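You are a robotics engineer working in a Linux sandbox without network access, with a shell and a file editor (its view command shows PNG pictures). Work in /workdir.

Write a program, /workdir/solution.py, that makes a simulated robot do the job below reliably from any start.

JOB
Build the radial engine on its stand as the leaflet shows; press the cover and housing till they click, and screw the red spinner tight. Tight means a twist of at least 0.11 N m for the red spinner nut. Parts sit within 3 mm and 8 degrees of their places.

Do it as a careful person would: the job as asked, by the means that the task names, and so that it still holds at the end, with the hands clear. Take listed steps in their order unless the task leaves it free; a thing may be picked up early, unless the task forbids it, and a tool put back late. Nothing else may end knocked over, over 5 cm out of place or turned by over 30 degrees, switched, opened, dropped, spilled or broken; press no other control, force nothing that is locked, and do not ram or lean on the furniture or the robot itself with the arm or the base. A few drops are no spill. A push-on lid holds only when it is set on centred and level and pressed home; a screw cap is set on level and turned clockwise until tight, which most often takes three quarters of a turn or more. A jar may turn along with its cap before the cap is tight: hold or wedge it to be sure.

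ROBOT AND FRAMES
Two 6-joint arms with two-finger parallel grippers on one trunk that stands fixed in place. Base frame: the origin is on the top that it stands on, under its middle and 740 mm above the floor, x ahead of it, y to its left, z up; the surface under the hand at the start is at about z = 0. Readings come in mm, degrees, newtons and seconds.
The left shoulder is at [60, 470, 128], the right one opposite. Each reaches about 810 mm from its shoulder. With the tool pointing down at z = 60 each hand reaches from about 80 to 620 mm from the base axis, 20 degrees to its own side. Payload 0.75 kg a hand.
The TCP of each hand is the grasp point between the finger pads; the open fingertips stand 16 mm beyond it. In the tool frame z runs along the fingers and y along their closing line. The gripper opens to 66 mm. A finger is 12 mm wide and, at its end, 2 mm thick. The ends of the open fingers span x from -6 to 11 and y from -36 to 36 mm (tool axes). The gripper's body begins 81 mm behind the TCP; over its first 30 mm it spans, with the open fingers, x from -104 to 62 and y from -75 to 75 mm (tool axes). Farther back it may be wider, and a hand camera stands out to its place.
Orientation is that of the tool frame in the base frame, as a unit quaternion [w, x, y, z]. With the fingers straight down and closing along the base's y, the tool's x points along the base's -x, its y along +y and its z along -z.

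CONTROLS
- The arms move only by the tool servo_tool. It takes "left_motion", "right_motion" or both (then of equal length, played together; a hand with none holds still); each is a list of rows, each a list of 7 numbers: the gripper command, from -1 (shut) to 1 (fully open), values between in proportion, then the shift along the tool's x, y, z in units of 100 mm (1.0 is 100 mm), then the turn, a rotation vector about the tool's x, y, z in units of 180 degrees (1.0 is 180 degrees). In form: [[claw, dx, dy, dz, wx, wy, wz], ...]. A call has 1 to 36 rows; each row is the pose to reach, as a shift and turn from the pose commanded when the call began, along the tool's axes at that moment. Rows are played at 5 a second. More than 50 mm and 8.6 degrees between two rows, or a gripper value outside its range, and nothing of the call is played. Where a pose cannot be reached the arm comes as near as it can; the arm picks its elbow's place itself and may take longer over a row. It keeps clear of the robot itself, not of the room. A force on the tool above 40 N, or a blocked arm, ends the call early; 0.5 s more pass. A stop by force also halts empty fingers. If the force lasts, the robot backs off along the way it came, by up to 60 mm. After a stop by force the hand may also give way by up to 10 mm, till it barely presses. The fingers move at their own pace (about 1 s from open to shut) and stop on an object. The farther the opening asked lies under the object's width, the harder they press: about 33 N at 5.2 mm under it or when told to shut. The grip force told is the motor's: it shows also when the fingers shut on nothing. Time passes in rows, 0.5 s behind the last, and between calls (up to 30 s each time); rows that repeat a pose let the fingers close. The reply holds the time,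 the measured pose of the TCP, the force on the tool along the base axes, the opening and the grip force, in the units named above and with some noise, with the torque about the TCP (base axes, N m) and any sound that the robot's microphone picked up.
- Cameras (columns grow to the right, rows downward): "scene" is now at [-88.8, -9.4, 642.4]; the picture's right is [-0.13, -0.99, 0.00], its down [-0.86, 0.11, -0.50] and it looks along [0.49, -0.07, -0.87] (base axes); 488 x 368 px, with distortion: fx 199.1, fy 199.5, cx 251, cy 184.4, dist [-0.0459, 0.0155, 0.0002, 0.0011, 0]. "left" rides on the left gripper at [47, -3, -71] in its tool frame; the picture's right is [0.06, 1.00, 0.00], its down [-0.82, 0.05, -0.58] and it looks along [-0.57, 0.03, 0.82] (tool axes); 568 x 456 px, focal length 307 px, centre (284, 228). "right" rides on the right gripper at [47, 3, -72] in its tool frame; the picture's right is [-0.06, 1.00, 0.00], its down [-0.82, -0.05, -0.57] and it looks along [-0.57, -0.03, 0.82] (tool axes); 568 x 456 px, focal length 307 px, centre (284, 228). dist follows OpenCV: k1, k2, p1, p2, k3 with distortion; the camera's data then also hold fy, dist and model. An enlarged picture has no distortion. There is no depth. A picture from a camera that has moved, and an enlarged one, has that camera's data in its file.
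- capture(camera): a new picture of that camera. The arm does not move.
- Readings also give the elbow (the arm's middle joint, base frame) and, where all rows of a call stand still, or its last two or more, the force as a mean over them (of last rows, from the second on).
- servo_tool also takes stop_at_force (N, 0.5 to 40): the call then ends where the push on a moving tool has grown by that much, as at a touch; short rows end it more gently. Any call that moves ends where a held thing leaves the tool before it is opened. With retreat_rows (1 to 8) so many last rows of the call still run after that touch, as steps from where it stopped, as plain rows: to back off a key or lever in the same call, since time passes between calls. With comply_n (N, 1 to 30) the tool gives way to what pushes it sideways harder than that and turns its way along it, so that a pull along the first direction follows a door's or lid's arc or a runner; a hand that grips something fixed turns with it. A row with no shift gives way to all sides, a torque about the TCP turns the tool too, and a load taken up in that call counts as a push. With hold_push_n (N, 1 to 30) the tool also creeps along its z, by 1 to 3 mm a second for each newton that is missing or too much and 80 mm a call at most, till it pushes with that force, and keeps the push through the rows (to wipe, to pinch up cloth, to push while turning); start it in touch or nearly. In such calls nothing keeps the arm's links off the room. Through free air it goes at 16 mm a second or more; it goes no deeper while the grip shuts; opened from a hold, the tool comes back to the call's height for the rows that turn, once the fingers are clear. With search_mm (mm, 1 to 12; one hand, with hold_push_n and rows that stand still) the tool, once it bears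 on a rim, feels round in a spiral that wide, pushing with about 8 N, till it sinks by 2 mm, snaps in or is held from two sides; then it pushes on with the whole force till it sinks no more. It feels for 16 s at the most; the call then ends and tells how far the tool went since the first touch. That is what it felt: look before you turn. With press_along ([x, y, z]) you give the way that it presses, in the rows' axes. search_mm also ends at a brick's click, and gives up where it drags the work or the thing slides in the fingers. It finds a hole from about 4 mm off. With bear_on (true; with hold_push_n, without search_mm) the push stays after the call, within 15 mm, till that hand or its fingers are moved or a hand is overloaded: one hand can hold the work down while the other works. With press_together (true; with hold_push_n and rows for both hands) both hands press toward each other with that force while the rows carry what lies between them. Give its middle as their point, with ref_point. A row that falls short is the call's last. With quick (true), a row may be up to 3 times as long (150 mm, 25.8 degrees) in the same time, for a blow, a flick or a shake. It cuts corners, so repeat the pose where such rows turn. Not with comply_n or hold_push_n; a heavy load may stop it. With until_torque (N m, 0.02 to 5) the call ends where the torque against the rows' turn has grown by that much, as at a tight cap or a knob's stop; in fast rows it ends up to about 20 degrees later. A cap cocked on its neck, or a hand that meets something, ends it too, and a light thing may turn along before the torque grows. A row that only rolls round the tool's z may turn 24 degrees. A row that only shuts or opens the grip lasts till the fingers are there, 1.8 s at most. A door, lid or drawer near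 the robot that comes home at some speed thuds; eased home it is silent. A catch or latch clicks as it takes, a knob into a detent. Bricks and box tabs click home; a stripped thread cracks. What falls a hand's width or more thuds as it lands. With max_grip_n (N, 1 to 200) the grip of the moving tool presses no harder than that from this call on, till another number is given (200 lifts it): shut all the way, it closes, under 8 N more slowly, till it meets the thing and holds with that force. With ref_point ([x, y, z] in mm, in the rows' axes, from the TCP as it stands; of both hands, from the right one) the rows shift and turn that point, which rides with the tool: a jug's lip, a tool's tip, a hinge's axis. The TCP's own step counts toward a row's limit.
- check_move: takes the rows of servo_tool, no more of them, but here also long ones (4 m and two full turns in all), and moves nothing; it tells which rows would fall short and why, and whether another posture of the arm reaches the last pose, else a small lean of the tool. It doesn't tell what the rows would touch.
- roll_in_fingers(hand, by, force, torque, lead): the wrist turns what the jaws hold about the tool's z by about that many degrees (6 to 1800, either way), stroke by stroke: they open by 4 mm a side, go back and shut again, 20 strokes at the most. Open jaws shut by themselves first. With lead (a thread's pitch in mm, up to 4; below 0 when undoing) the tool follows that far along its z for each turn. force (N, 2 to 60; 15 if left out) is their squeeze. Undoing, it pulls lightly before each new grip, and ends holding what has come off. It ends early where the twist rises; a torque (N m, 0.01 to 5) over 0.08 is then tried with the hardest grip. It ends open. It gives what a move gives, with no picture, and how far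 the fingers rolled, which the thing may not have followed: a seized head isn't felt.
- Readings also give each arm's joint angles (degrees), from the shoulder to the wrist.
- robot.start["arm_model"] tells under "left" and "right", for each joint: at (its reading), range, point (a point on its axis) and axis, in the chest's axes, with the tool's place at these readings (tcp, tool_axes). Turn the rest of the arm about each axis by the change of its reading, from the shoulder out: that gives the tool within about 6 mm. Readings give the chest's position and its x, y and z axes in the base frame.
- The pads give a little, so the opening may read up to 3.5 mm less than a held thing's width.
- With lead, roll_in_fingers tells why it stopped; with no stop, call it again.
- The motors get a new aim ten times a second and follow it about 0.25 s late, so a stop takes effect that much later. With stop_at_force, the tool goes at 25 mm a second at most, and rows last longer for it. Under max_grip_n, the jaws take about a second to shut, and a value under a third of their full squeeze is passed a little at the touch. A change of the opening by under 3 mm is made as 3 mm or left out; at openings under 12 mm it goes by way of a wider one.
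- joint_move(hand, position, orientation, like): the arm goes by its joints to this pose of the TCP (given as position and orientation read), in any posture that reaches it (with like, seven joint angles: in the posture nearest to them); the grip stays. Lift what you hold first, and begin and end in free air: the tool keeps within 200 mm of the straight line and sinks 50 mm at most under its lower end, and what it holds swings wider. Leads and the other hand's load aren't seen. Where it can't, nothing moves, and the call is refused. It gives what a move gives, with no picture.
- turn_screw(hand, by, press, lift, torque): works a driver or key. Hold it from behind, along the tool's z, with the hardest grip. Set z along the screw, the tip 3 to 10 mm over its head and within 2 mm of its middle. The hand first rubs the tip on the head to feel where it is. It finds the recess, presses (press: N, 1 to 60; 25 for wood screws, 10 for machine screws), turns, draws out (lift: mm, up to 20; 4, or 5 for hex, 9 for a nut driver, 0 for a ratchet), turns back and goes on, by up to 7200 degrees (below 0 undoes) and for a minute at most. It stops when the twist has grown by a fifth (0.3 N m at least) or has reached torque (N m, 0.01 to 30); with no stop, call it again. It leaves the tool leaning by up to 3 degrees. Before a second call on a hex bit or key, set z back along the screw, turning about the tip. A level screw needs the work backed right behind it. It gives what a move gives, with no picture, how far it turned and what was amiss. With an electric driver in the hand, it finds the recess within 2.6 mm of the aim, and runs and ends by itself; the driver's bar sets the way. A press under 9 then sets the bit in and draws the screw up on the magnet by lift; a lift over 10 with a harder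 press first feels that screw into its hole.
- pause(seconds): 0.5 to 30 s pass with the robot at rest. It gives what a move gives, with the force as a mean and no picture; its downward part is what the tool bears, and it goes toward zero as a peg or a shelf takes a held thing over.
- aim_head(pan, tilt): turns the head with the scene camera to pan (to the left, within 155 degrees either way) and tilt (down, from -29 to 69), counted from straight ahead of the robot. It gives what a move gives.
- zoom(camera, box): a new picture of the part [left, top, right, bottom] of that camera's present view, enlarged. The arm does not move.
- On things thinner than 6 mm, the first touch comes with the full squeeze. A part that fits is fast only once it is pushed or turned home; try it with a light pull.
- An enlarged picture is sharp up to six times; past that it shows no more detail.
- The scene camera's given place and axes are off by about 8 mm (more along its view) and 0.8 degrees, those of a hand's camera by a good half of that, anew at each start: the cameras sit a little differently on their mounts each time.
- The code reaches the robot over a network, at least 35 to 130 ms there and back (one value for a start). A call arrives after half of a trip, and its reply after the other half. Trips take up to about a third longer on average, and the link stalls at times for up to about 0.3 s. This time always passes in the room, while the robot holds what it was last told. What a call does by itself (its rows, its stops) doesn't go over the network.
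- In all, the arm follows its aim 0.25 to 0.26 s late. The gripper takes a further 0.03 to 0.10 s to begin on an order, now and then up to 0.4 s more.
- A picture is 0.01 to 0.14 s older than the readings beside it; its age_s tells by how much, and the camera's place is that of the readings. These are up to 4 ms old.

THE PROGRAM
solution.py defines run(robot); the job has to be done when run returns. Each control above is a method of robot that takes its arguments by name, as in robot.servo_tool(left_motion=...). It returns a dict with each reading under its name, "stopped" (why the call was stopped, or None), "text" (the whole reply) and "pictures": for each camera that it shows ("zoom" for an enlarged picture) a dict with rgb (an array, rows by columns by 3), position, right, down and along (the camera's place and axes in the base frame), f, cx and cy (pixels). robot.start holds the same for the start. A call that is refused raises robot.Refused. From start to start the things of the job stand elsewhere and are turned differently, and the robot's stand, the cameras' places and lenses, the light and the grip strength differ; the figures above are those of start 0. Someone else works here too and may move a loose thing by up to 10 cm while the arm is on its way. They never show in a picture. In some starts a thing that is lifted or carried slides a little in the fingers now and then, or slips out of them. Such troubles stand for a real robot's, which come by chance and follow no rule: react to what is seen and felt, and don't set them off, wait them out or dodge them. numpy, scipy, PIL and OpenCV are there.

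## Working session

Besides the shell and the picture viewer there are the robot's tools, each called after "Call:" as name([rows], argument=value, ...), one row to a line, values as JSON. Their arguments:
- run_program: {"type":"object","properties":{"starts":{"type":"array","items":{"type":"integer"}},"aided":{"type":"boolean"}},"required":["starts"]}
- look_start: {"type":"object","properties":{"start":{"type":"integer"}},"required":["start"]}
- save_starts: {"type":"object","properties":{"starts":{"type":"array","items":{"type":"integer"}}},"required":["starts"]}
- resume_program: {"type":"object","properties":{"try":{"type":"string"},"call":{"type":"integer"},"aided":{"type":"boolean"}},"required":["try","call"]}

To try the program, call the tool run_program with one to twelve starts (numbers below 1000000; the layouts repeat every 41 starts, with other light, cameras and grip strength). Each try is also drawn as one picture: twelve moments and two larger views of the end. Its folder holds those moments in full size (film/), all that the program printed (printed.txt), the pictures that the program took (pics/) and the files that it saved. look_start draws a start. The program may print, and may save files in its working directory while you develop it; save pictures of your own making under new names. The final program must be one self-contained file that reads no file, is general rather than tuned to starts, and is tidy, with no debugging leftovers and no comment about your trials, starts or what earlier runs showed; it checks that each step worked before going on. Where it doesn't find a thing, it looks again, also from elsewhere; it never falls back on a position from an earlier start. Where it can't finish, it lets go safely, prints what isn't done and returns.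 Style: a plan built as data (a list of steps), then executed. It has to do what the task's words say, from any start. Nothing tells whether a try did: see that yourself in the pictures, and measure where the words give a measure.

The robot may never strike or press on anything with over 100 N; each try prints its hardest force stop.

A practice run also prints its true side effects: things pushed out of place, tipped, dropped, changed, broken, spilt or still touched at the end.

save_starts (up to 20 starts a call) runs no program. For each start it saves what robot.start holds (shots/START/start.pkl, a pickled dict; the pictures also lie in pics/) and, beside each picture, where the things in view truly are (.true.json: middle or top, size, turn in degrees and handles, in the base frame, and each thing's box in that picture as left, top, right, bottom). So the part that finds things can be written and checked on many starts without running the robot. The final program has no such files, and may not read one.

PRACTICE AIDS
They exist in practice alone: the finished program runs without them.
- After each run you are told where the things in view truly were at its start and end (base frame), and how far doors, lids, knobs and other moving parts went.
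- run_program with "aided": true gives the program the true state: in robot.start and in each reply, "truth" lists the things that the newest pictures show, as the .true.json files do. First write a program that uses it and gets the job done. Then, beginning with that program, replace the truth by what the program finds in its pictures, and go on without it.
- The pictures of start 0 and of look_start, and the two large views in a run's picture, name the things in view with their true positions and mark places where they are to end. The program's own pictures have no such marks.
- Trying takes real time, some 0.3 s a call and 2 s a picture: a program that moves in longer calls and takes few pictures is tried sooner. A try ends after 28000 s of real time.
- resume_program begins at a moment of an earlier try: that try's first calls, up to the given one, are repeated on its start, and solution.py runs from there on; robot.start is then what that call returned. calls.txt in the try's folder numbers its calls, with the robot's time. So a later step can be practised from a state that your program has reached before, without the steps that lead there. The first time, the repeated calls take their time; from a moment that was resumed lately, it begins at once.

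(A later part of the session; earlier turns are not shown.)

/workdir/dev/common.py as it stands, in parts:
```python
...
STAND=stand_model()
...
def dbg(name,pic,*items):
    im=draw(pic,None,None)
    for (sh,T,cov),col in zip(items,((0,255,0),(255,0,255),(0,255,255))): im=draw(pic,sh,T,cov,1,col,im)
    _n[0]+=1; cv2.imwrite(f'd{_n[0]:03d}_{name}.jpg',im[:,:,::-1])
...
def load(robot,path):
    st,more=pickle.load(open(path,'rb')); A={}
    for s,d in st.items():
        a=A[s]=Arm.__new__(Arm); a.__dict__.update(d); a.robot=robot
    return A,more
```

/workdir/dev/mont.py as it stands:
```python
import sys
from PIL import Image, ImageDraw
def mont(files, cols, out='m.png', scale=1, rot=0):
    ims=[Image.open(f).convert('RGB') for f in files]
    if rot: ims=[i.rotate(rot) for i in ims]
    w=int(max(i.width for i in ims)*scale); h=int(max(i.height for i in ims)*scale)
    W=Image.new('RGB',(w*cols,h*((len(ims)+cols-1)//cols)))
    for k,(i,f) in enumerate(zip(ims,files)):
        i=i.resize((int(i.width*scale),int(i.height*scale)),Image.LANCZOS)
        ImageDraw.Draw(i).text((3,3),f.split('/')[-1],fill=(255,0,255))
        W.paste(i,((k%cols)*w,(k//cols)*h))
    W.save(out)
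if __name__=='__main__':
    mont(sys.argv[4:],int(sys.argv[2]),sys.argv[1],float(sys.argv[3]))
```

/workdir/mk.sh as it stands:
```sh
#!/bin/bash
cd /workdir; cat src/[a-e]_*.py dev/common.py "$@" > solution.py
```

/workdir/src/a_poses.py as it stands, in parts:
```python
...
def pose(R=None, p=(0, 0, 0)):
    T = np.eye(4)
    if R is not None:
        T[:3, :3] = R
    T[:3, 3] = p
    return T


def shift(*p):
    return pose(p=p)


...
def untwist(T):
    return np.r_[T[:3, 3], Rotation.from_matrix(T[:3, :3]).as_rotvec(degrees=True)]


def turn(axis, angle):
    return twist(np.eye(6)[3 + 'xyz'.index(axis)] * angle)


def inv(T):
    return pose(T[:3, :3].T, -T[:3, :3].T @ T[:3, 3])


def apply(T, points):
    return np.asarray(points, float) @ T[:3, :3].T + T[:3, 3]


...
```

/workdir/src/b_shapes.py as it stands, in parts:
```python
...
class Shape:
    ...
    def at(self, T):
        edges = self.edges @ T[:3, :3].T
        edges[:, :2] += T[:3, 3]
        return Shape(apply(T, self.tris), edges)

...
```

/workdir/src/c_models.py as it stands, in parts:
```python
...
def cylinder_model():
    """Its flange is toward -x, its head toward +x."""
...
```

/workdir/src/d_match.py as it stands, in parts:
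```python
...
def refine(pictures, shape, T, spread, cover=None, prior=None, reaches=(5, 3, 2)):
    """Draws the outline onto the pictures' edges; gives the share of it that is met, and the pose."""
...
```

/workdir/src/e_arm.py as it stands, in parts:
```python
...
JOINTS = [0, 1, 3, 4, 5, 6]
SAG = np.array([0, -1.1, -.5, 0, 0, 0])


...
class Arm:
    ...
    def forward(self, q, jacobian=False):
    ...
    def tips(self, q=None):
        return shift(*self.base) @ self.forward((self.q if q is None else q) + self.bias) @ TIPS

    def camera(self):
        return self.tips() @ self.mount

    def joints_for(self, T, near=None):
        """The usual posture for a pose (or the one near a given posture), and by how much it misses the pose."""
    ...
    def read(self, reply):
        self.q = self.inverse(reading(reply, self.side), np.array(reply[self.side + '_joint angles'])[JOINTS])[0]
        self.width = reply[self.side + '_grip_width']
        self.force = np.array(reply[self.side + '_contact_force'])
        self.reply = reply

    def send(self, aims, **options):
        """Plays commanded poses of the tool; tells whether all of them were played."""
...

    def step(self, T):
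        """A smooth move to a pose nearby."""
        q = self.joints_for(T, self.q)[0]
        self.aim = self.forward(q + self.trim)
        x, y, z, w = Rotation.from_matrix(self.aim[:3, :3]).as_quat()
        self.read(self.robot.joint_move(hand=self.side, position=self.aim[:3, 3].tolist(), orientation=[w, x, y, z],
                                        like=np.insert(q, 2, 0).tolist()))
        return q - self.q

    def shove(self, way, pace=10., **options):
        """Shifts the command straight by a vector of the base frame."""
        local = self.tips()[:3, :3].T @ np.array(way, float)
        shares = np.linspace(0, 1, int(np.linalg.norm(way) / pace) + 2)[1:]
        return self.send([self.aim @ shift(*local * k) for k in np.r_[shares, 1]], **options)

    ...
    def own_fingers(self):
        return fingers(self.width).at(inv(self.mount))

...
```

Call:
run_program(starts=[0], aided=true)

```text
start 0: the program ran to its end; ended at 176 s after 146 calls; force stops 0; side effects: radial cylinder is still touched; picture: runs/013_start0/film.png
truly, at the start (base frame, mm): finned cylinder middle [412.0, 372.0, 18.0], turned -37.0 degrees; finned cylinder middle [519.0, 304.0, 17.0], turned 137.0 degrees; finned cylinder middle [423.0, 230.0, 18.0], turned 6.0 degrees; finned cylinder middle [315.0, 415.0, 18.0], turned -14.0 degrees; finned cylinder middle [310.0, 301.0, 18.0], turned -84.0 degrees; finned cylinder middle [320.0, 209.0, 18.0], turned 93.0 degrees; finned cylinder middle [225.0, 386.0, 18.0], turned -36.0 degrees; planet gear middle [331.0, -182.0, 12.0], turned -91.0 degrees; planet gear middle [319.0, -429.0, 7.0], turned 159.0 degrees; planet gear middle [404.0, -396.0, 12.0], turned -107.0 degrees; wooden propeller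 middle [171.0, -311.0, 9.0], turned -166.0 degrees; crankcase cover middle [434.0, -141.0, 18.0], turned -2.0 degrees; blue gear housing middle [482.0, -351.0, 37.0], turned 112.0 degrees; red spinner nut middle [256.0, -90.0, 21.0], turned 94.0 degrees; engine stand middle [372.0, 15.0, 40.0], turned -90.0 degrees; cream work board middle [355.0, 15.0, 3.0], turned -90.0 degrees
truly, at the end (base frame, mm): finned cylinder middle [412.0, 372.0, 18.0], turned -37.0 degrees; finned cylinder middle [519.0, 304.0, 17.0], turned 137.0 degrees; finned cylinder middle [423.0, 230.0, 18.0], turned 6.0 degrees; finned cylinder middle [315.0, 415.0, 18.0], turned -14.0 degrees; finned cylinder middle [310.0, 301.0, 18.0], turned -84.0 degrees; finned cylinder middle [354.0, 77.0, 83.0], turned 103.0 degrees; finned cylinder middle [225.0, 386.0, 18.0], turned -36.0 degrees; planet gear middle [331.0, -182.0, 12.0], turned -91.0 degrees; planet gear middle [319.0, -429.0, 7.0], turned 159.0 degrees; planet gear middle [404.0, -396.0, 12.0], turned -107.0 degrees; wooden propeller middle [171.0, -311.0, 9.0], turned -166.0 degrees; crankcase cover middle [434.0, -141.0, 18.0], turned -2.0 degrees; blue gear housing middle [482.0, -351.0, 37.0], turned 112.0 degrees; red spinner nut middle [256.0, -90.0, 21.0], turned 94.0 degrees; engine stand middle [371.0, 16.0, 40.0], turned -90.0 degrees; cream work board middle [355.0, 15.0, 3.0], turned -90.0 degrees
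6  0.  ] [ 0.25 -0.74  0.    0.11 -0.18 -0.28]
stroke [ 0.01  0.9   2.63  0.07 -0.1  -0.07] [ 0.22 -0.75  0.    0.1  -0.2  -0.28]
sv [-0.09  0.57  2.66 -0.   -0.01 -0.07] -> [ 0.27  0.53 -4.28 -0.    0.15 -0.09] [0.4 0.1 4.1]
jm [-0.68  0.76  1.78  0.16 -0.03 -0.07] -> [-1.27  0.45 -0.57 -0.05  0.4  -0.12] [ 3.1 -4.  10.1]
sv [-0.03  0.91  1.28  0.16 -0.03 -0.06] -> [-1.36  0.47 -0.97 -0.05  0.4  -0.11] [ 3.4 -4.9  9.1]
jm [-0.39  0.7   2.28  0.16 -0.02 -0.07] -> [-1.31  0.6  -1.1   0.02  0.31 -0.12] [ 4.  -3.2  9. ]
sv [-0.2   1.05  0.98  0.15 -0.03 -0.06] -> [-0.57  0.67 -1.42  0.1   0.22 -0.12] [ 2.9 -1.8  9. ]
jm [-0.37  0.79  1.78  0.16 -0.03 -0.07] -> [-0.39  0.82 -1.58  0.01  0.15 -0.11] [ 2.4 -2.8  9.7]
sv [ 0.01  1.11  1.18  0.15 -0.03 -0.06] -> [-0.57  0.67 -1.62  0.1   0.22 -0.12] [ 2.5 -2.   7.6]
jm [-0.46  0.81  1.78  0.16 -0.03 -0.07] -> [-0.9   0.54 -1.53  0.1   0.22 -0.12] [ 2.1 -2.4  8.2]
sv [-0.6   0.65  2.18  0.16 -0.03 -0.07] -> [-0.76  0.72 -1.42  0.1   0.22 -0.12] [ 1.5 -2.9  8.9]
jm [-0.89  0.72  2.68  0.16 -0.03 -0.08] -> [-1.12  0.49 -1.43  0.1   0.22 -0.12] [ 1.8 -3.6  7.8]
sv [-0.77  0.78  1.68  0.16 -0.03 -0.07] -> [-1.02  0.47 -1.63  0.1   0.22 -0.12] [ 0.7 -2.3  8.4]
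jm [ 1.23  1.52 -1.36  0.28 -0.37 -0.05] -> [ 1.45  1.14 -5.64 -0.04 -0.18 -0.16] [ 1.8 -1.6  2.4]
sv [-2.38 -0.17  4.26 -0.05  0.24 -0.09] -> [-3.06 -0.55 -0.96 -0.06  0.24 -0.14] [ 3.  -3.8 10.6]
jm [-0.27  0.4  -0.23  0.21 -0.28 -0.07] -> [-0.2   0.77 -1.47  0.01  0.15 -0.11] [ 2.4 -3.9 10.1]
sv [-0.17  0.75  1.88  0.16 -0.03 -0.07] -> [-0.78  0.68 -1.7   0.02  0.31 -0.11] [ 3.2 -2.8 11.4]
jm [ 0.87  1.71 -0.96  0.28 -0.37 -0.05] -> [ 0.94  1.38 -2.15  0.16  0.13 -0.11] [ 2.8 -3.   9.3]
sv [-0.54  0.71  3.64  0.02  0.15 -0.16] -> [-0.87  0.98 -2.25 -0.07  0.23 -0.11] [ 1.5 -0.9  4.2]
jm [ 0.44  1.3  -0.23  0.21 -0.28 -0.15] -> [ 0.56  1.41 -2.81  0.13 -0.19 -0.12] [ 2.9 -3.7 10. ]
sv [-1.64  0.35  3.73  0.02  0.16 -0.17] -> [-1.53  0.94 -2.61  0.02  0.31 -0.11] [ 0.1 -1.4  4.2]
jm [ 0.22  1.59 -0.76  0.28 -0.37 -0.15] -> [-0.12  1.34 -2.83  0.15 -0.03 -0.11] [ 3.  -3.4  8.9]
sv [-1.28  0.5   2.8   0.09  0.07 -0.17] -> [-2.13  0.92 -2.73  0.1   0.22 -0.12] [0.1 1.  4.2]
jm [-0.82  1.38  0.55  0.23 -0.12 -0.15] -> [-1.12  1.24 -2.86  0.17  0.13 -0.11] [ 2.4 -3.2  8. ]
sv [-0.62  1.2   0.2   0.14 -0.19 -0.15] -> [-1.32  1.12 -2.88  0.    0.14 -0.11] [ 2.9 -4.4  9.7]
jm [-0.83  0.74  0.7   0.14 -0.19 -0.16] -> [-0.36  0.84 -2.91  0.08  0.06 -0.11] [ 2.7 -5.2  9.8]
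```

```bash
cd /workdir && grep -v '^\(left\|right\|chest\|head\)' runs/013_start0/printed.txt
```

```text
mount 0.8159721653738046 [ -3.19  -5.88 -10.45  -0.15   0.38   0.05]
0.55 0.75 pre [10.28 -3.18 -0.15  0.45 -3.51 -1.12] post [-0.01  0.   -0.01 -0.   -0.01  0.  ] [-1.09 -0.15 -0.14  3.05  1.88  0.11] [ 4.78 -0.28  0.41] [-0.    0.   -0.01  0.06  0.05 -0.  ]
0.57 0.78 pre [-0.84 -0.1   0.77 -0.03  0.55 -0.14] post [ 0.07  0.01  0.02  0.01  0.03 -0.04] [-0.66  0.09 -0.47  2.94  1.58  0.57] [5.73 3.63 0.35] [-0.05  0.01 -0.    0.05  0.4  -0.01]
0.6 0.79 pre [ 0.45 -0.73  0.2   0.03 -0.31 -0.06] post [-0.03 -0.2  -0.03  0.04 -0.08 -0.02] [-0.87  0.17 -0.8   3.08  1.84  0.4 ] [ 4.62  3.17 -0.59] [-0.18  0.05  0.04 -0.04  0.47 -0.02]
0.55 0.7 pre [ 0.93 -0.04  0.17  0.13  0.08  0.15] post [0.31 0.08 0.1  0.04 0.09 0.04] [-0.61  0.11 -0.62  3.    1.69  0.63] [ 6.09  4.28 -0.29] [-0.11  0.03 -0.01 -0.01  0.43 -0.02]
0.62 0.83 pre [ 0.35 -0.52  0.8  -0.14 -0.22  0.02] post [ 0.07 -0.17  0.6  -0.05 -0.11  0.02] [-0.71  0.17 -0.58  3.03  1.66  0.53] [5.45 3.9  0.23] [-0.14  0.02 -0.04 -0.    0.36 -0.01]
0.58 0.76 pre [ 0.15 -0.2  -0.09  0.01 -0.13 -0.04] post [ 0.1  -0.14 -0.09  0.01 -0.08 -0.03] [-0.76  0.16 -0.58  3.06  1.66  0.49] [5.24 3.78 0.28] [-0.17  0.03 -0.03 -0.01  0.39 -0.02]
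loc 0.5171289941712063 0.5474511077882874 0.7809751328481778 [320. 209.   5.   0.   0.  93.] [321.04 209.51   4.96   0.24  -0.3   92.98]
[  2.81  -1.5  -33.15   0.93   0.85   0.4 ] [-0.22 -0.06 -0.2   0.17 -0.09  0.1 ]
[  0.84   0.61 -24.48  -0.     0.16  -0.04] [-0.33 -0.09 -0.26  0.04  0.13  0.02]
at grasp [ 0.39  0.27 -0.26 -0.15 -0.17  0.03]
20.4 t: 60.6
held 0.49144063630759205 0.7256905405127887 [ -3.05   0.72   3.65   0.02 179.82   0.22] [ -3.62  -0.08   3.74   0.01 179.97   0.44] 20.4
hover 0.677064611154246 0.6210949658566682 0.7237048311960065 [ -3.15  -0.09   3.27   0.17 179.5    0.29] [ 0.31 -0.28  0.76 -0.21 -0.09  0.04] rel [ 1.34 -2.98  4.35  0.15 -0.24  0.45]
hover 0.6641664174872314 0.6199993280184408 0.7324206840442665 [ -3.2   -0.08   3.31   0.12 179.54   0.21] [ 0.32  0.26  0.28 -0.1  -0.06  0.05] rel [ 0.64 -2.28  2.12  0.31  0.05  0.45]
hover 0.6691329170684278 0.6142635278365522 0.7269893165324799 [ -3.15  -0.07   3.28   0.14 179.49   0.37] [ 0.87 -0.28  0.45 -0.15 -0.11  0.09] rel [ 0.38 -0.35  2.05  0.23 -0.12  0.25]
stroke [-0.11  0.04  3.06 -0.   -0.01 -0.  ] [ 0.29 -0.75  0.05  0.01 -0.22 -0.21]
stroke [ 0.32 -0.09  2.51 -0.09 -0.08  0.01] [ 0.28 -0.75  0.02  0.05 -0.2  -0.23]
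stroke [-0.08 -0.21  3.18 -0.07  0.08  0.01] [ 0.28 -0.73 -0.    0.07 -0.17 -0.23]
stroke [ 0.32 -0.09  2.2  -0.09 -0.08  0.01] [ 0.27 -0.74 -0.04  0.1  -0.14 -0.25]
stroke [-0.3  -0.32  3.76  0.   -0.01 -0.01] [ 0.27 -0.75  0.03  0.1  -0.2  -0.25]
stroke [ 0.07  0.18  2.81 -0.09 -0.08  0.  ] [ 0.25 -0.75  0.03  0.14 -0.2  -0.28]
stroke [-0.13  0.57  2.91  0.09  0.06  0.  ] [ 0.25 -0.74  0.    0.11 -0.18 -0.28]
stroke [ 0.01  0.9   2.63  0.07 -0.1  -0.07] [ 0.22 -0.75  0.    0.1  -0.2  -0.28]
sv [-0.09  0.57  2.66 -0.   -0.01 -0.07] -> [ 0.27  0.53 -4.28 -0.    0.15 -0.09] [0.4 0.1 4.1]
jm [-0.68  0.76  1.78  0.16 -0.03 -0.07] -> [-1.27  0.45 -0.57 -0.05  0.4  -0.12] [ 3.1 -4.  10.1]
sv [-0.03  0.91  1.28  0.16 -0.03 -0.06] -> [-1.36  0.47 -0.97 -0.05  0.4  -0.11] [ 3.4 -4.9  9.1]
jm [-0.39  0.7   2.28  0.16 -0.02 -0.07] -> [-1.31  0.6  -1.1   0.02  0.31 -0.12] [ 4.  -3.2  9. ]
sv [-0.2   1.05  0.98  0.15 -0.03 -0.06] -> [-0.57  0.67 -1.42  0.1   0.22 -0.12] [ 2.9 -1.8  9. ]
jm [-0.37  0.79  1.78  0.16 -0.03 -0.07] -> [-0.39  0.82 -1.58  0.01  0.15 -0.11] [ 2.4 -2.8  9.7]
sv [ 0.01  1.11  1.18  0.15 -0.03 -0.06] -> [-0.57  0.67 -1.62  0.1   0.22 -0.12] [ 2.5 -2.   7.6]
jm [-0.46  0.81  1.78  0.16 -0.03 -0.07] -> [-0.9   0.54 -1.53  0.1   0.22 -0.12] [ 2.1 -2.4  8.2]
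sv [-0.6   0.65  2.18  0.16 -0.03 -0.07] -> [-0.76  0.72 -1.42  0.1   0.22 -0.12] [ 1.5 -2.9  8.9]
jm [-0.89  0.72  2.68  0.16 -0.03 -0.08] -> [-1.12  0.49 -1.43  0.1   0.22 -0.12] [ 1.8 -3.6  7.8]
sv [-0.77  0.78  1.68  0.16 -0.03 -0.07] -> [-1.02  0.47 -1.63  0.1   0.22 -0.12] [ 0.7 -2.3  8.4]
jm [ 1.23  1.52 -1.36  0.28 -0.37 -0.05] -> [ 1.45  1.14 -5.64 -0.04 -0.18 -0.16] [ 1.8 -1.6  2.4]
sv [-2.38 -0.17  4.26 -0.05  0.24 -0.09] -> [-3.06 -0.55 -0.96 -0.06  0.24 -0.14] [ 3.  -3.8 10.6]
jm [-0.27  0.4  -0.23  0.21 -0.28 -0.07] -> [-0.2   0.77 -1.47  0.01  0.15 -0.11] [ 2.4 -3.9 10.1]
sv [-0.17  0.75  1.88  0.16 -0.03 -0.07] -> [-0.78  0.68 -1.7   0.02  0.31 -0.11] [ 3.2 -2.8 11.4]
jm [ 0.87  1.71 -0.96  0.28 -0.37 -0.05] -> [ 0.94  1.38 -2.15  0.16  0.13 -0.11] [ 2.8 -3.   9.3]
sv [-0.54  0.71  3.64  0.02  0.15 -0.16] -> [-0.87  0.98 -2.25 -0.07  0.23 -0.11] [ 1.5 -0.9  4.2]
jm [ 0.44  1.3  -0.23  0.21 -0.28 -0.15] -> [ 0.56  1.41 -2.81  0.13 -0.19 -0.12] [ 2.9 -3.7 10. ]
sv [-1.64  0.35  3.73  0.02  0.16 -0.17] -> [-1.53  0.94 -2.61  0.02  0.31 -0.11] [ 0.1 -1.4  4.2]
jm [ 0.22  1.59 -0.76  0.28 -0.37 -0.15] -> [-0.12  1.34 -2.83  0.15 -0.03 -0.11] [ 3.  -3.4  8.9]
sv [-1.28  0.5   2.8   0.09  0.07 -0.17] -> [-2.13  0.92 -2.73  0.1   0.22 -0.12] [0.1 1.  4.2]
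jm [-0.82  1.38  0.55  0.23 -0.12 -0.15] -> [-1.12  1.24 -2.86  0.17  0.13 -0.11] [ 2.4 -3.2  8. ]
sv [-0.62  1.2   0.2   0.14 -0.19 -0.15] -> [-1.32  1.12 -2.88  0.    0.14 -0.11] [ 2.9 -4.4  9.7]
jm [-0.83  0.74  0.7   0.14 -0.19 -0.16] -> [-0.36  0.84 -2.91  0.08  0.06 -0.11] [ 2.7 -5.2  9.8]
```

```bash
cd /workdir && sed -n 44,50p runs/013_start0/calls.txt; python3 - <<'EOF'
s=open('src/e_arm.py').read()
old=s[s.index("    def step(self, T):"):s.index("    def shove(")]
new='''    def glide(self, q):
        """A smooth move to a posture nearby; gives what is still missing."""
        self.aim = self.forward(q + self.trim)
        x, y, z, w = Rotation.from_matrix(self.aim[:3, :3]).as_quat()
        self.read(self.robot.joint_move(hand=self.side, position=self.aim[:3, 3].tolist(), orientation=[w, x, y, z],
                                        like=np.insert(q, 2, 0).tolist()))
        return q - self.q

    def step(self, T):
        return self.glide(self.joints_for(T, self.q)[0])

    def stroke(self, T, rise=18):
        """Comes down to a pose so that every joint runs through its friction, always the same way."""
        q = self.joints_for(T, self.q)[0]
        back = self.joints_for(shift(0, 0, rise) @ T, q)[0] - q
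        self.glide(q + np.where(back < -.05, -1, 1) * np.maximum(np.abs(back), PLAY))
        return self.glide(q)

'''
s=s.replace(old,new).replace("SAG = np.array([0, -1.1, -.5, 0, 0, 0])\n","SAG = np.array([0, -.8, -.2, 0, 0, 0])\nPLAY = np.array([1, 1.8, 1.4, 1, 1.2, 1])\n")
open('src/e_arm.py','w').write(s)
EOF
cat > dev/x7.py <<'EOF'
CYL=cylinder_model()
def run(robot):
    A,m=load(robot,'/workdir/runs/013_start0/hover.pkl'); a=A['left']; S,Q,H=m['S'],m['Q'],m['H']
    F=H@shift(-26,0,0); E=shift(0,0,21.6)@Q@inv(H)
    def err(): return untwist(inv(E@F)@a.tips()@F)
    def look(name):
        pics=a.look((apply(Q,[-24,0,26]),28)); cov=a.own_fingers()
        q1,T=refine(pics,CYL,inv(a.mount)@H,(9,9,9,5,5,9),cov); H1=a.mount@T
        q2,TS=refine(pics,STAND,inv(a.camera())@S,(9,9,9,5,5,9),cov+CYL.at(T))
        S1=a.camera()@TS; Q1=S1@turn('z',360/7*2)@shift(62,0,45)
        print(name,round(q1,2),round(q2,2),untwist(inv(H1)),untwist(inv(S)@S1),'rel',untwist(inv(Q1@shift(-26,0,21.6))@a.tips()@H1@shift(-26,0,0)),'read',err())
        dbg(name,pics[1],(CYL,T,cov),(STAND,TS,cov+CYL.at(T)))
    rng=np.random.default_rng(1)
    for k in range(6):
        d=a.stroke(shift(0,0,2.5)@E); a.trim+=d*max(.3,1/(k+1)); print('stroke',err(),a.trim)
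    look('hover')
    for k in range(40):
        off=apply(pose(Q[:3,:3]),[*rng.normal(size=2)*(0.6 if k>7 else 0),0])
        a.trim+=.15*a.stroke(shift(*off)@shift(0,0,2.5)@E); e=err()
        a.step(shift(*off)@shift(0,0,-4)@E)
        print(k,e[:3],'->',err(),a.force)
        if k in(0,1,2,20,39): look('tap')
        if err()[2]<-2: a.step(shift(*off)@shift(0,0,10)@E)
EOF
./mk.sh dev/x7.py
```

```text
44 70.9 s capture
45 70.9 s zoom
46 72.0 s joint_move
47 72.9 s joint_move
48 73.7 s joint_move
49 74.5 s joint_move
50 75.3 s joint_move
```

Call:
resume_program(try="013_start0", call=47, aided=true)

```text
start 0: the program ran to its end; ended at 193 s after 159 calls; force stops 0; side effects: radial cylinder is still touched; picture: runs/014_start0/film.png
truly, at the start (base frame, mm): finned cylinder middle [412.0, 372.0, 18.0], turned -37.0 degrees; finned cylinder middle [519.0, 304.0, 17.0], turned 137.0 degrees; finned cylinder middle [423.0, 230.0, 18.0], turned 6.0 degrees; finned cylinder middle [315.0, 415.0, 18.0], turned -14.0 degrees; finned cylinder middle [310.0, 301.0, 18.0], turned -84.0 degrees; finned cylinder middle [320.0, 209.0, 18.0], turned 93.0 degrees; finned cylinder middle [225.0, 386.0, 18.0], turned -36.0 degrees; planet gear middle [331.0, -182.0, 12.0], turned -91.0 degrees; planet gear middle [319.0, -429.0, 7.0], turned 159.0 degrees; planet gear middle [404.0, -396.0, 12.0], turned -107.0 degrees; wooden propeller middle [171.0, -311.0, 9.0], turned -166.0 degrees; crankcase cover middle [434.0, -141.0, 18.0], turned -2.0 degrees; blue gear housing middle [482.0, -351.0, 37.0], turned 112.0 degrees; red spinner nut middle [256.0, -90.0, 21.0], turned 94.0 degrees; engine stand middle [372.0, 15.0, 40.0], turned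 -90.0 degrees; cream work board middle [355.0, 15.0, 3.0], turned -90.0 degrees
truly, at the end (base frame, mm): finned cylinder middle [412.0, 372.0, 18.0], turned -38.0 degrees; finned cylinder middle [519.0, 304.0, 17.0], turned 137.0 degrees; finned cylinder middle [423.0, 230.0, 18.0], turned 6.0 degrees; finned cylinder middle [315.0, 415.0, 18.0], turned -14.0 degrees; finned cylinder middle [310.0, 301.0, 18.0], turned -84.0 degrees; finned cylinder middle [355.0, 79.0, 78.0], turned 103.0 degrees; finned cylinder middle [225.0, 386.0, 18.0], turned -36.0 degrees; planet gear middle [331.0, -182.0, 12.0], turned -91.0 degrees; planet gear middle [319.0, -429.0, 7.0], turned 159.0 degrees; planet gear middle [404.0, -396.0, 12.0], turned -107.0 degrees; wooden propeller middle [171.0, -311.0, 9.0], turned -166.0 degrees; crankcase cover middle [434.0, -141.0, 18.0], turned -2.0 degrees; blue gear housing middle [482.0, -351.0, 37.0], turned 112.0 degrees; red spinner nut middle [256.0, -90.0, 21.0], turned 94.0 degrees; engine stand middle [372.0, 16.0, 40.0], turned -90.0 degrees; cream work board middle [355.0, 15.0, 3.0], turned -90.0 degrees
> [-0.23 -0.38 -1.5   0.08  0.06  0.04] [-0.2 -2.9  9.5]
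14 [-0.4   0.22  2.81] -> [-0.17 -0.16 -1.5  -0.16  0.16 -0.02] [ 1.6 -2.8  9.3]
15 [ 1.11 -0.67  2.59] -> [ 1.29 -0.86 -1.02  0.15 -0.02 -0.04] [ 2.3 -3.8 10.2]
16 [0.23 1.36 2.23] -> [ 0.01  0.66 -1.8  -0.16  0.16 -0.1 ] [-0.6 -1.2  7.4]
17 [0.84 0.09 2.53] -> [ 0.82 -0.34 -1.95 -0.19 -0.16 -0.03] [ 0.4 -1.9  7.4]
18 [-0.14 -0.42  1.98] -> [ 0.39 -1.26 -1.16  0.05 -0.25 -0.05] [ 1.  -1.4  9.9]
19 [0.07 0.21 2.94] -> [ 0.37  0.08 -2.07  0.    0.15 -0.02] [ 0.7 -2.   7.9]
20 [-0.75 -0.72  2.65] -> [-0.96 -1.02 -1.13  0.15 -0.02  0.11] [ 0.5 -2.2  9.4]
tap 0.5 0.73 [ -3.07  -0.35   4.35   0.16 177.26  -1.07] [-0.06  0.55  0.41 -0.35 -0.08  0.04] rel [-2.5  -1.33 -1.16  1.01  2.    0.19] read [-0.96 -1.02 -1.13  0.15 -0.02  0.11]
21 [-0.22 -0.85  2.38] -> [ 0.13 -0.76 -1.23 -0.09  0.08  0.13] [ 1.8 -3.6 10.2]
22 [0.07 0.07 2.61] -> [ 0.23 -0.18 -1.9   0.08  0.06  0.04] [ 1.1 -2.7  7.3]
23 [ 0.12 -0.58  2.61] -> [ 0.52 -1.47 -1.43  0.21 -0.27  0.02] [ 1.3 -4.  10.9]
24 [-0.07  0.79  2.61] -> [ 1.25  0.23 -2.96 -0.14 -0.41 -0.03] [-0.3  0.7  4.4]
25 [ 0.09 -1.1   2.5 ] -> [ 0.67 -0.13 -2.15 -0.01 -0.01 -0.11] [ 0.1 -1.1  7.9]
26 [ 0.56 -0.32  2.01] -> [ 0.46 -0.18 -2.18 -0.12 -0.25 -0.12] [ 0.2 -0.5  7.3]
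27 [ 0.1  -0.81  2.26] -> [ 1.   -1.01 -1.51 -0.05 -0.33 -0.04] [ 2.  -3.3 10. ]
28 [ 0.35 -0.15  2.03] -> [ 0.85 -0.09 -2.46  0.1  -0.51 -0.05] [ 0.5 -4.3  8.2]
29 [-1.15 -0.19  2.83] -> [-0.15 -1.09 -1.71 -0.04 -0.33 -0.21] [ 1.2 -2.2  8.4]
30 [0.17 0.52 2.3 ] -> [ 0.02  0.05 -2.29  0.12 -0.35  0.02] [ 1.6 -2.7  8.9]
31 [-0.64 -0.63  2.13] -> [-0.49 -1.2  -1.76 -0.19 -0.16  0.03] [ 2.7 -4.7 10.1]
32 [ 0.23 -0.15  2.99] -> [ 0.36 -0.14 -2.43 -0.09  0.08 -0.02] [ 0.5 -1.4  7.5]
33 [0.63 0.06 2.32] -> [ 0.74 -0.19 -2.96  0.04 -0.26 -0.12] [ 2.8 -5.4  8.3]
34 [-1.45  0.48  2.75] -> [-0.81  0.07 -2.66 -0.19 -0.16 -0.12] [-1.2 -1.1  5.7]
35 [0.98 0.08 2.99] -> [ 0.99  0.05 -2.83  0.15 -0.02 -0.11] [-0.1 -1.1  5.1]
36 [-0.15  0.63  2.77] -> [-0.07  0.71 -2.83  0.15 -0.03 -0.12] [ 0.8 -1.8  6.8]
37 [0.62 0.39 2.61] -> [ 0.28 -0.27 -3.01 -0.1  -0.08 -0.11] [ 0.6 -1.7  6.7]
38 [-0.04 -1.17  2.41] -> [ 0.44 -1.79 -1.93 -0.03 -0.16 -0.13] [ 1.7 -3.6  9.9]
39 [-0.42 -0.21  2.35] -> [ 0.19 -0.82 -2.16  0.04 -0.26 -0.04] [ 0.2 -1.8  6.8]
tap 0.35 0.74 [ -3.3    0.05   3.69   0.15 179.66   0.81] [-0.06  0.5   0.14 -0.23 -0.06  0.04] rel [-0.75 -1.61 -2.28 -0.31 -0.5   0.01] read [ 0.19 -0.82 -2.16  0.04 -0.26 -0.04]
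```

```bash
cd /workdir && head -28 runs/014_start0/printed.txt; rm -f m.png; python3 dev/mont.py m.png 3 .9 runs/014_start0/d00*.jpg
```

```text
stroke [-2.04  5.01  5.13 -0.04  0.38 -0.16] [-0.28 -0.32 -0.19 -0.11 -0.04 -0.59]
stroke [-0.44  0.13  2.21  0.27  0.22 -0.15] [-0.22 -0.33 -0.22 -0.28  0.04 -0.41]
stroke [-0.34 -0.52  2.23  0.07 -0.09 -0.16] [-0.2  -0.4  -0.11 -0.28 -0.03 -0.34]
stroke [ 0.4   0.51  2.54 -0.16  0.01 -0.31] [-0.22 -0.35 -0.2  -0.24  0.03 -0.28]
stroke [-0.06  0.05  2.83  0.07 -0.11  0.25] [-0.23 -0.38 -0.14 -0.25 -0.05 -0.36]
stroke [-0.11 -0.18  3.01 -0.15  0.17 -0.15] [-0.23 -0.33 -0.19 -0.23  0.03 -0.32]
hover 0.68 0.69 [ -2.65  -0.02   2.97   0.16 178.75   0.43] [ 0.16 -0.03  1.09 -0.2  -0.05  0.13] rel [-1.15 -0.84  3.01 -0.25  0.88 -0.18] read [-0.11 -0.18  3.01 -0.15  0.17 -0.15]
0 [0.2  0.39 2.5 ] -> [ 0.57 -0.1  -5.09 -0.3  -0.39 -0.26] [ 0.1 -1.5  2.4]
tap 0.69 0.73 [ -3.11  -0.07   3.25   0.15 179.38   0.29] [ 0.52  0.27  0.25 -0.15 -0.1  -0.01] rel [-0.16 -0.27 -4.82 -0.26 -0.29 -0.16] read [ 0.57 -0.1  -5.09 -0.3  -0.39 -0.26]
1 [0.17 0.03 2.06] -> [ 0.47 -0.47 -0.35  0.23 -0.1  -0.14] [ 1.  -3.3 12.9]
tap 0.7 0.74 [ -3.58  -0.06   3.59   0.11 179.92   0.77] [-0.    0.73  0.2  -0.24 -0.03  0.01] rel [-0.4  -0.98 -0.54 -0.13 -0.6  -0.09] read [ 0.47 -0.47 -0.35  0.23 -0.1  -0.14]
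2 [-0.01  0.1   2.38] -> [ 0.74 -0.17 -0.92 -0.08  0.08 -0.12] [ 1.5 -2.3 12.4]
tap 0.71 0.73 [ -3.35  -0.05   3.43   0.1  179.48   0.58] [ 0.12  0.56  0.29 -0.29 -0.06 -0.01] rel [-0.26 -0.61 -0.82 -0.3  -0.04 -0.05] read [ 0.74 -0.17 -0.92 -0.08  0.08 -0.12]
3 [ 0.38 -0.07  2.13] -> [ 0.22 -0.43 -0.1   0.14 -0.18 -0.15] [ 1.  -2.3 11.3]
4 [ 0.13 -0.08  2.31] -> [ 0.54 -0.35 -0.57 -0.17  0.01 -0.12] [-0.1 -2.1  9.5]
5 [-0.25  0.34  2.23] -> [-0.39 -0.48 -0.78 -0.17  0.   -0.04] [ 2.  -5.3 10.2]
6 [-0.25  0.24  2.56] -> [ 0.77 -0.18 -1.68 -0.12 -0.25 -0.04] [ 1.7 -1.5  8.7]
7 [-0.03 -0.4   2.68] -> [ 0.63 -0.42 -1.28  0.06 -0.1  -0.04] [ 1.2 -2.9 11.3]
8 [ 0.12 -0.08  2.31] -> [ 0.47 -1.37 -0.55 -0.19 -0.15 -0.04] [ 2.1 -3.4 10.7]
9 [-0.7  -0.37  2.33] -> [-0.08 -0.52 -1.31 -0.1  -0.08 -0.04] [ 1.7 -4.2 11.7]
10 [-0.72  0.07  2.45] -> [-0.31 -0.28 -1.33 -0.26 -0.07 -0.12] [ 0.5 -2.2  9.2]
11 [0.81 0.68 2.2 ] -> [ 1.3   0.2  -4.29 -0.13 -0.26  0.15] [ 0.4 -1.2  3.3]
12 [-1.49 -0.96  2.37] -> [-2.19 -1.55 -0.64 -0.08  0.08  0.11] [ 2.3 -4.7 10.5]
13 [-0.12 -0.29  3.01] -> [-0.23 -0.38 -1.5   0.08  0.06  0.04] [-0.2 -2.9  9.5]
14 [-0.4   0.22  2.81] -> [-0.17 -0.16 -1.5  -0.16  0.16 -0.02] [ 1.6 -2.8  9.3]
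15 [ 1.11 -0.67  2.59] -> [ 1.29 -0.86 -1.02  0.15 -0.02 -0.04] [ 2.3 -3.8 10.2]
16 [0.23 1.36 2.23] -> [ 0.01  0.66 -1.8  -0.16  0.16 -0.1 ] [-0.6 -1.2  7.4]
17 [0.84 0.09 2.53] -> [ 0.82 -0.34 -1.95 -0.19 -0.16 -0.03] [ 0.4 -1.9  7.4]
```

View /workdir/m.png

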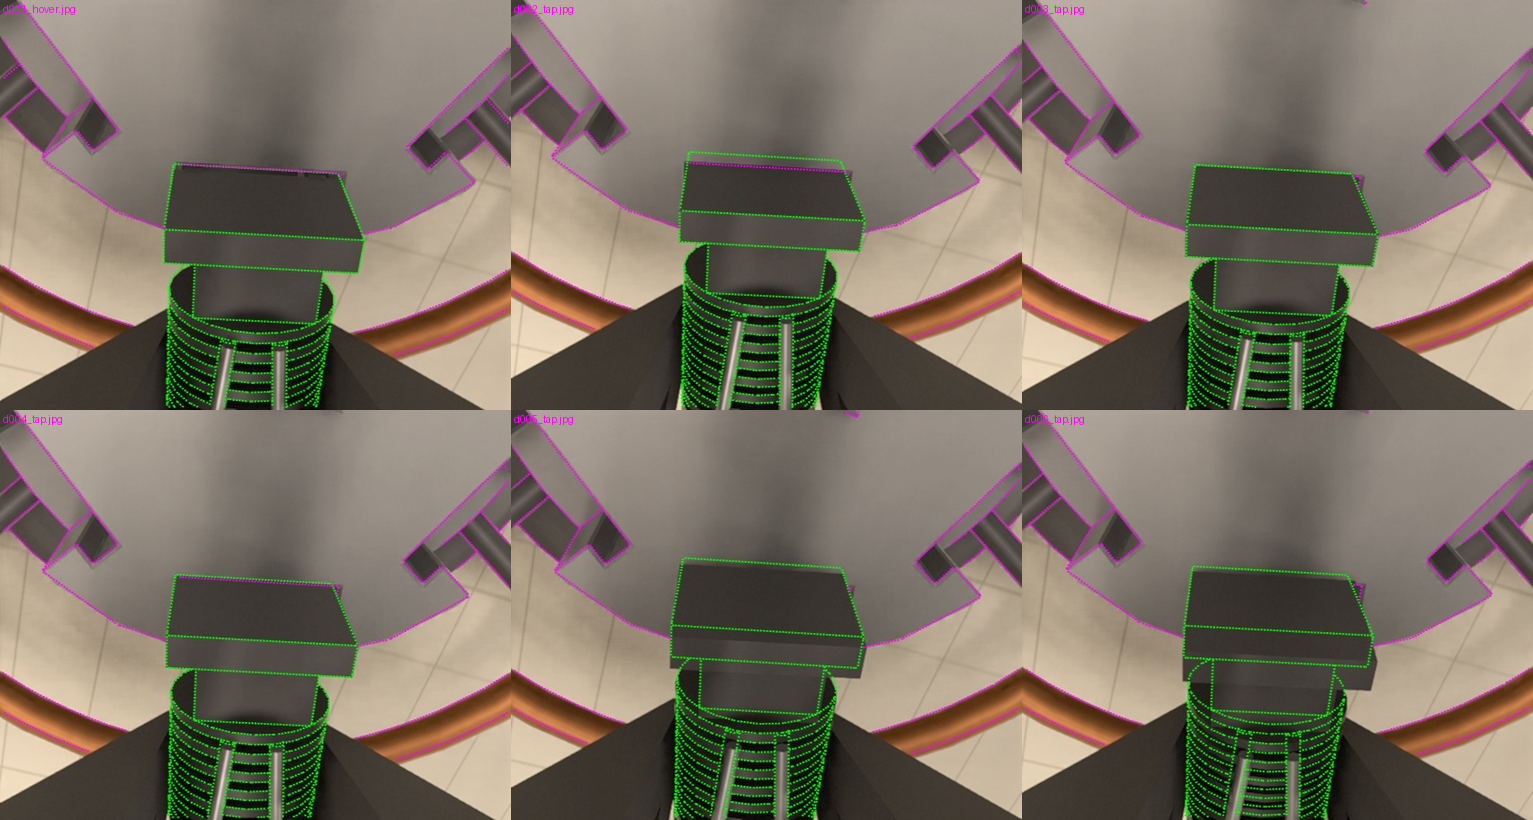

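```bash
cd /workdir && cat > dev/x8.py <<'EOF'
CYL=cylinder_model()
def run(robot):
    A,m=load(robot,'/workdir/runs/013_start0/hover.pkl'); a=A['left']; S,Q,H=m['S'],m['Q'],m['H']
    F=H@shift(-26,0,0); E=shift(0,0,21.6)@Q@inv(H)
    def err(): return untwist(inv(E@F)@a.tips()@F)
    rng=np.random.default_rng(1)
    for k in range(2):
        d=a.stroke(shift(0,0,2.5)@E); a.trim+=d*max(.3,1/(k+1)); print('stroke',err(),a.trim)
    for k in range(8):
        off=apply(pose(Q[:3,:3]),[*(rng.normal(size=2)*.8+[.8,.4]),0])
        a.trim+=.15*a.stroke(shift(*off)@shift(0,0,1.5)@E); e=err(); t=a.reply['t']
        a.send([a.aim]*3,hold_push_n=6,search_mm=3)
        print(k,e[:3],'->',err(),a.force,round(a.reply['t']-t,1),[l for l in a.reply['text'].split('\n') if not l.startswith(('left_','right_','chest','head','t:'))])
        a.shove([0,0,-err()[2]+8],5)
    a.stroke(shift(0,0,4)@E); a.look((apply(Q,[-24,0,26]),28))
EOF
./mk.sh dev/x8.py
```

```text
(no output)
```

Call:
resume_program(try="013_start0", call=47, aided=true)

```text
start 0: the program ran to its end; ended at 237 s after 40 calls; force stops 0; side effects: radial cylinder is still touched; picture: runs/015_start0/film.png
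truly, at the start (base frame, mm): finned cylinder middle [412.0, 372.0, 18.0], turned -37.0 degrees; finned cylinder middle [519.0, 304.0, 17.0], turned 137.0 degrees; finned cylinder middle [423.0, 230.0, 18.0], turned 6.0 degrees; finned cylinder middle [315.0, 415.0, 18.0], turned -14.0 degrees; finned cylinder middle [310.0, 301.0, 18.0], turned -84.0 degrees; finned cylinder middle [320.0, 209.0, 18.0], turned 93.0 degrees; finned cylinder middle [225.0, 386.0, 18.0], turned -36.0 degrees; planet gear middle [331.0, -182.0, 12.0], turned -91.0 degrees; planet gear middle [319.0, -429.0, 7.0], turned 159.0 degrees; planet gear middle [404.0, -396.0, 12.0], turned -107.0 degrees; wooden propeller middle [171.0, -311.0, 9.0], turned -166.0 degrees; crankcase cover middle [434.0, -141.0, 18.0], turned -2.0 degrees; blue gear housing middle [482.0, -351.0, 37.0], turned 112.0 degrees; red spinner nut middle [256.0, -90.0, 21.0], turned 94.0 degrees; engine stand middle [372.0, 15.0, 40.0], turned -90.0 degrees; cream work board middle [355.0, 15.0, 3.0], turned -90.0 degrees
truly, at the end (base frame, mm): finned cylinder middle [412.0, 372.0, 18.0], turned -38.0 degrees; finned cylinder middle [519.0, 304.0, 17.0], turned 137.0 degrees; finned cylinder middle [423.0, 230.0, 18.0], turned 6.0 degrees; finned cylinder middle [315.0, 415.0, 18.0], turned -14.0 degrees; finned cylinder middle [310.0, 301.0, 18.0], turned -84.0 degrees; finned cylinder middle [357.0, 76.0, 84.0], turned 102.0 degrees; finned cylinder middle [225.0, 386.0, 18.0], turned -36.0 degrees; planet gear middle [331.0, -182.0, 12.0], turned -91.0 degrees; planet gear middle [319.0, -429.0, 7.0], turned 159.0 degrees; planet gear middle [404.0, -396.0, 12.0], turned -107.0 degrees; wooden propeller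 middle [171.0, -311.0, 9.0], turned -166.0 degrees; crankcase cover middle [434.0, -141.0, 18.0], turned -2.0 degrees; blue gear housing middle [482.0, -351.0, 37.0], turned 112.0 degrees; red spinner nut middle [256.0, -90.0, 21.0], turned 94.0 degrees; engine stand middle [378.0, 23.0, 40.0], turned -93.0 degrees; cream work board middle [355.0, 15.0, 3.0], turned -90.0 degrees
stroke [-2.6   5.11  4.43  0.02  0.14 -0.65] [-0.31 -0.66  0.26 -0.06 -0.39 -0.13]
stroke [ 0.83  0.36  3.16 -0.06  0.23  0.27] [-0.31 -0.45 -0.04 -0.08 -0.19 -0.26]
0 [0.83 1.33 1.35] -> [  4.2    1.26 -21.88  -0.69   1.11  -0.82] [-3.7  6.8 10.9] 18.5 ["left joints allow a turn about the tool's z of: [330.0, -20.0]", 'the left tool went since the first touch: [-1.9, 3.8, -0.8]']
1 [ 0.96 -1.09  1.79] -> [ 1.79 -0.23 -0.68 -0.81  1.08  1.27] [ 8.  -9.3  8.9] 17.4 ["left joints allow a turn about the tool's z of: [330.0, -10.0]", 'the left tool went since the first touch: [-3.3, 1.4, -0.5]']
2 [1.16 0.8  1.31] -> [ 2.37  1.23 -2.04  0.6   0.38 -0.91] [-6.2  3.6  9.4] 17.2 ["left joints allow a turn about the tool's z of: [330.0, -20.0]", 'the left tool went since the first touch: [-0.6, 1.2, -1.6]']
3 [1.01 0.75 0.43] -> [ 6.63 -0.26 -8.75 -0.35  0.97 -1.51] [-0.6  1.3  1.6] 15.7 ["left joints allow a turn about the tool's z of: [330.0, -20.0]", 'the left tool went since the first touch: [-0.5, 6.4, -7.2]', 'stopped in row 3 (left hand): it sank and bears again, or is held from two sides; the commanded pose is now the measured one']
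4 [1.04 0.74 2.52] -> [  2.45   0.9  -10.72   0.43  -0.33  -1.6 ] [0.2 0.4 2.5] 13.4 ["left joints allow a turn about the tool's z of: [330.0, -20.0]", 'the left tool went since the first touch: [-0.6, 1.1, -4.3]', 'stopped in row 3 (left hand): it sank and bears again, or is held from two sides; the commanded pose is now the measured one']
5 [1.35 0.75 0.81] -> [  1.37  -0.41 -12.79   0.38   0.85  -2.27] [-4.3 -2.2  2.6] 17.8 ["left joints allow a turn about the tool's z of: [330.0, -20.0]", 'the left tool went since the first touch: [1.9, 0.9, -3.3]']
6 [-0.14  0.11  1.6 ] -> [ -0.89  -3.73 -12.7   -0.82   1.14  -0.29] [ 1.3 -1.3  6.6] 17.9 ["left joints allow a turn about the tool's z of: [330.0, -20.0]", 'the left tool went since the first touch: [2.1, -0.2, -2.3]']
7 [0.19 0.53 1.68] -> [  2.31  -8.28 -12.6    0.56   0.97  -4.9 ] [ 1.  -8.2 10.1] 15.4 ["left joints allow a turn about the tool's z of: [320.0, -20.0]", 'the left tool went since the first touch: [7.3, 3.3, -0.2]']
```

```bash
cd /workdir && cat runs/015_start0/printed.txt
```

```text
stroke [-2.6   5.11  4.43  0.02  0.14 -0.65] [-0.31 -0.66  0.26 -0.06 -0.39 -0.13]
stroke [ 0.83  0.36  3.16 -0.06  0.23  0.27] [-0.31 -0.45 -0.04 -0.08 -0.19 -0.26]
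0 [0.83 1.33 1.35] -> [  4.2    1.26 -21.88  -0.69   1.11  -0.82] [-3.7  6.8 10.9] 18.5 ["left joints allow a turn about the tool's z of: [330.0, -20.0]", 'the left tool went since the first touch: [-1.9, 3.8, -0.8]']
1 [ 0.96 -1.09  1.79] -> [ 1.79 -0.23 -0.68 -0.81  1.08  1.27] [ 8.  -9.3  8.9] 17.4 ["left joints allow a turn about the tool's z of: [330.0, -10.0]", 'the left tool went since the first touch: [-3.3, 1.4, -0.5]']
2 [1.16 0.8  1.31] -> [ 2.37  1.23 -2.04  0.6   0.38 -0.91] [-6.2  3.6  9.4] 17.2 ["left joints allow a turn about the tool's z of: [330.0, -20.0]", 'the left tool went since the first touch: [-0.6, 1.2, -1.6]']
3 [1.01 0.75 0.43] -> [ 6.63 -0.26 -8.75 -0.35  0.97 -1.51] [-0.6  1.3  1.6] 15.7 ["left joints allow a turn about the tool's z of: [330.0, -20.0]", 'the left tool went since the first touch: [-0.5, 6.4, -7.2]', 'stopped in row 3 (left hand): it sank and bears again, or is held from two sides; the commanded pose is now the measured one']
4 [1.04 0.74 2.52] -> [  2.45   0.9  -10.72   0.43  -0.33  -1.6 ] [0.2 0.4 2.5] 13.4 ["left joints allow a turn about the tool's z of: [330.0, -20.0]", 'the left tool went since the first touch: [-0.6, 1.1, -4.3]', 'stopped in row 3 (left hand): it sank and bears again, or is held from two sides; the commanded pose is now the measured one']
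5 [1.35 0.75 0.81] -> [  1.37  -0.41 -12.79   0.38   0.85  -2.27] [-4.3 -2.2  2.6] 17.8 ["left joints allow a turn about the tool's z of: [330.0, -20.0]", 'the left tool went since the first touch: [1.9, 0.9, -3.3]']
6 [-0.14  0.11  1.6 ] -> [ -0.89  -3.73 -12.7   -0.82   1.14  -0.29] [ 1.3 -1.3  6.6] 17.9 ["left joints allow a turn about the tool's z of: [330.0, -20.0]", 'the left tool went since the first touch: [2.1, -0.2, -2.3]']
7 [0.19 0.53 1.68] -> [  2.31  -8.28 -12.6    0.56   0.97  -4.9 ] [ 1.  -8.2 10.1] 15.4 ["left joints allow a turn about the tool's z of: [320.0, -20.0]", 'the left tool went since the first touch: [7.3, 3.3, -0.2]']
```

```bash
cd /workdir && cat > dev/x9.py <<'EOF'
CYL=cylinder_model()
def run(robot):
    A,m=load(robot,'/workdir/runs/013_start0/hover.pkl'); a=A['left']; S,Q,H=m['S'],m['Q'],m['H']
    rng=np.random.default_rng(1)
    for s in (-1,1):
        C=shift(-28,11*s,0)
        def at(dx,dy,dz,roll): return Q@C@shift(dx,dy*s,21.6+dz)@turn('x',-s*roll)@inv(C)@inv(H)
        def err(): return untwist(inv(Q@C@shift(0,0,21.6))@a.tips()@H@C)*[1,s,1,-s,1,1]
        R=13
        for k in range(2):
            a.trim+=a.stroke(at(2,-5.5,3,R))/(k+1)
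        pics=a.look((apply(Q,[-24,0,26]),28)); cov=a.own_fingers()
        q1,T=refine(pics,CYL,inv(a.mount)@H,(9,9,9,5,5,9),cov); H=a.mount@T
        q2,TS=refine(pics,STAND,inv(a.camera())@S,(9,9,9,5,5,9),cov+CYL.at(T))
        S1=a.camera()@TS; Q=S1@turn('z',360/7*2)@shift(62,0,45); print(q1,q2,untwist(inv(H)),untwist(inv(S)@S1))
        for k in range(8):
            off=rng.normal(size=3)*[.8,.8,.3]
            def go(*p): a.step(at(*(p[:3]+off),p[3])); return err()[:4]
            a.trim+=.2*a.stroke(at(*(off+[2,-5.5,3]),R))
            out=[go(2,-5.5,-2.2,R),go(-3,-5.5,-2.2,R),go(-2.5,4,-3,R),go(-2,3,-3.5,R/2),go(-1,1,-7,0)]
            print(s,off,*out,a.force)
            go(0,0,6,0)
        pics=a.look((apply(Q,[-24,0,26]),28)); cov=a.own_fingers()
        q1,T=refine(pics,CYL,inv(a.mount)@H,(9,9,9,5,5,9),cov); H=a.mount@T
        q2,TS=refine(pics,STAND,inv(a.camera())@S,(9,9,9,5,5,9),cov+CYL.at(T))
        S1=a.camera()@TS; Q=S1@turn('z',360/7*2)@shift(62,0,45); print(q1,q2,untwist(inv(H)),untwist(inv(S)@S1))
EOF
./mk.sh dev/x9.py
```

```text
(no output)
```

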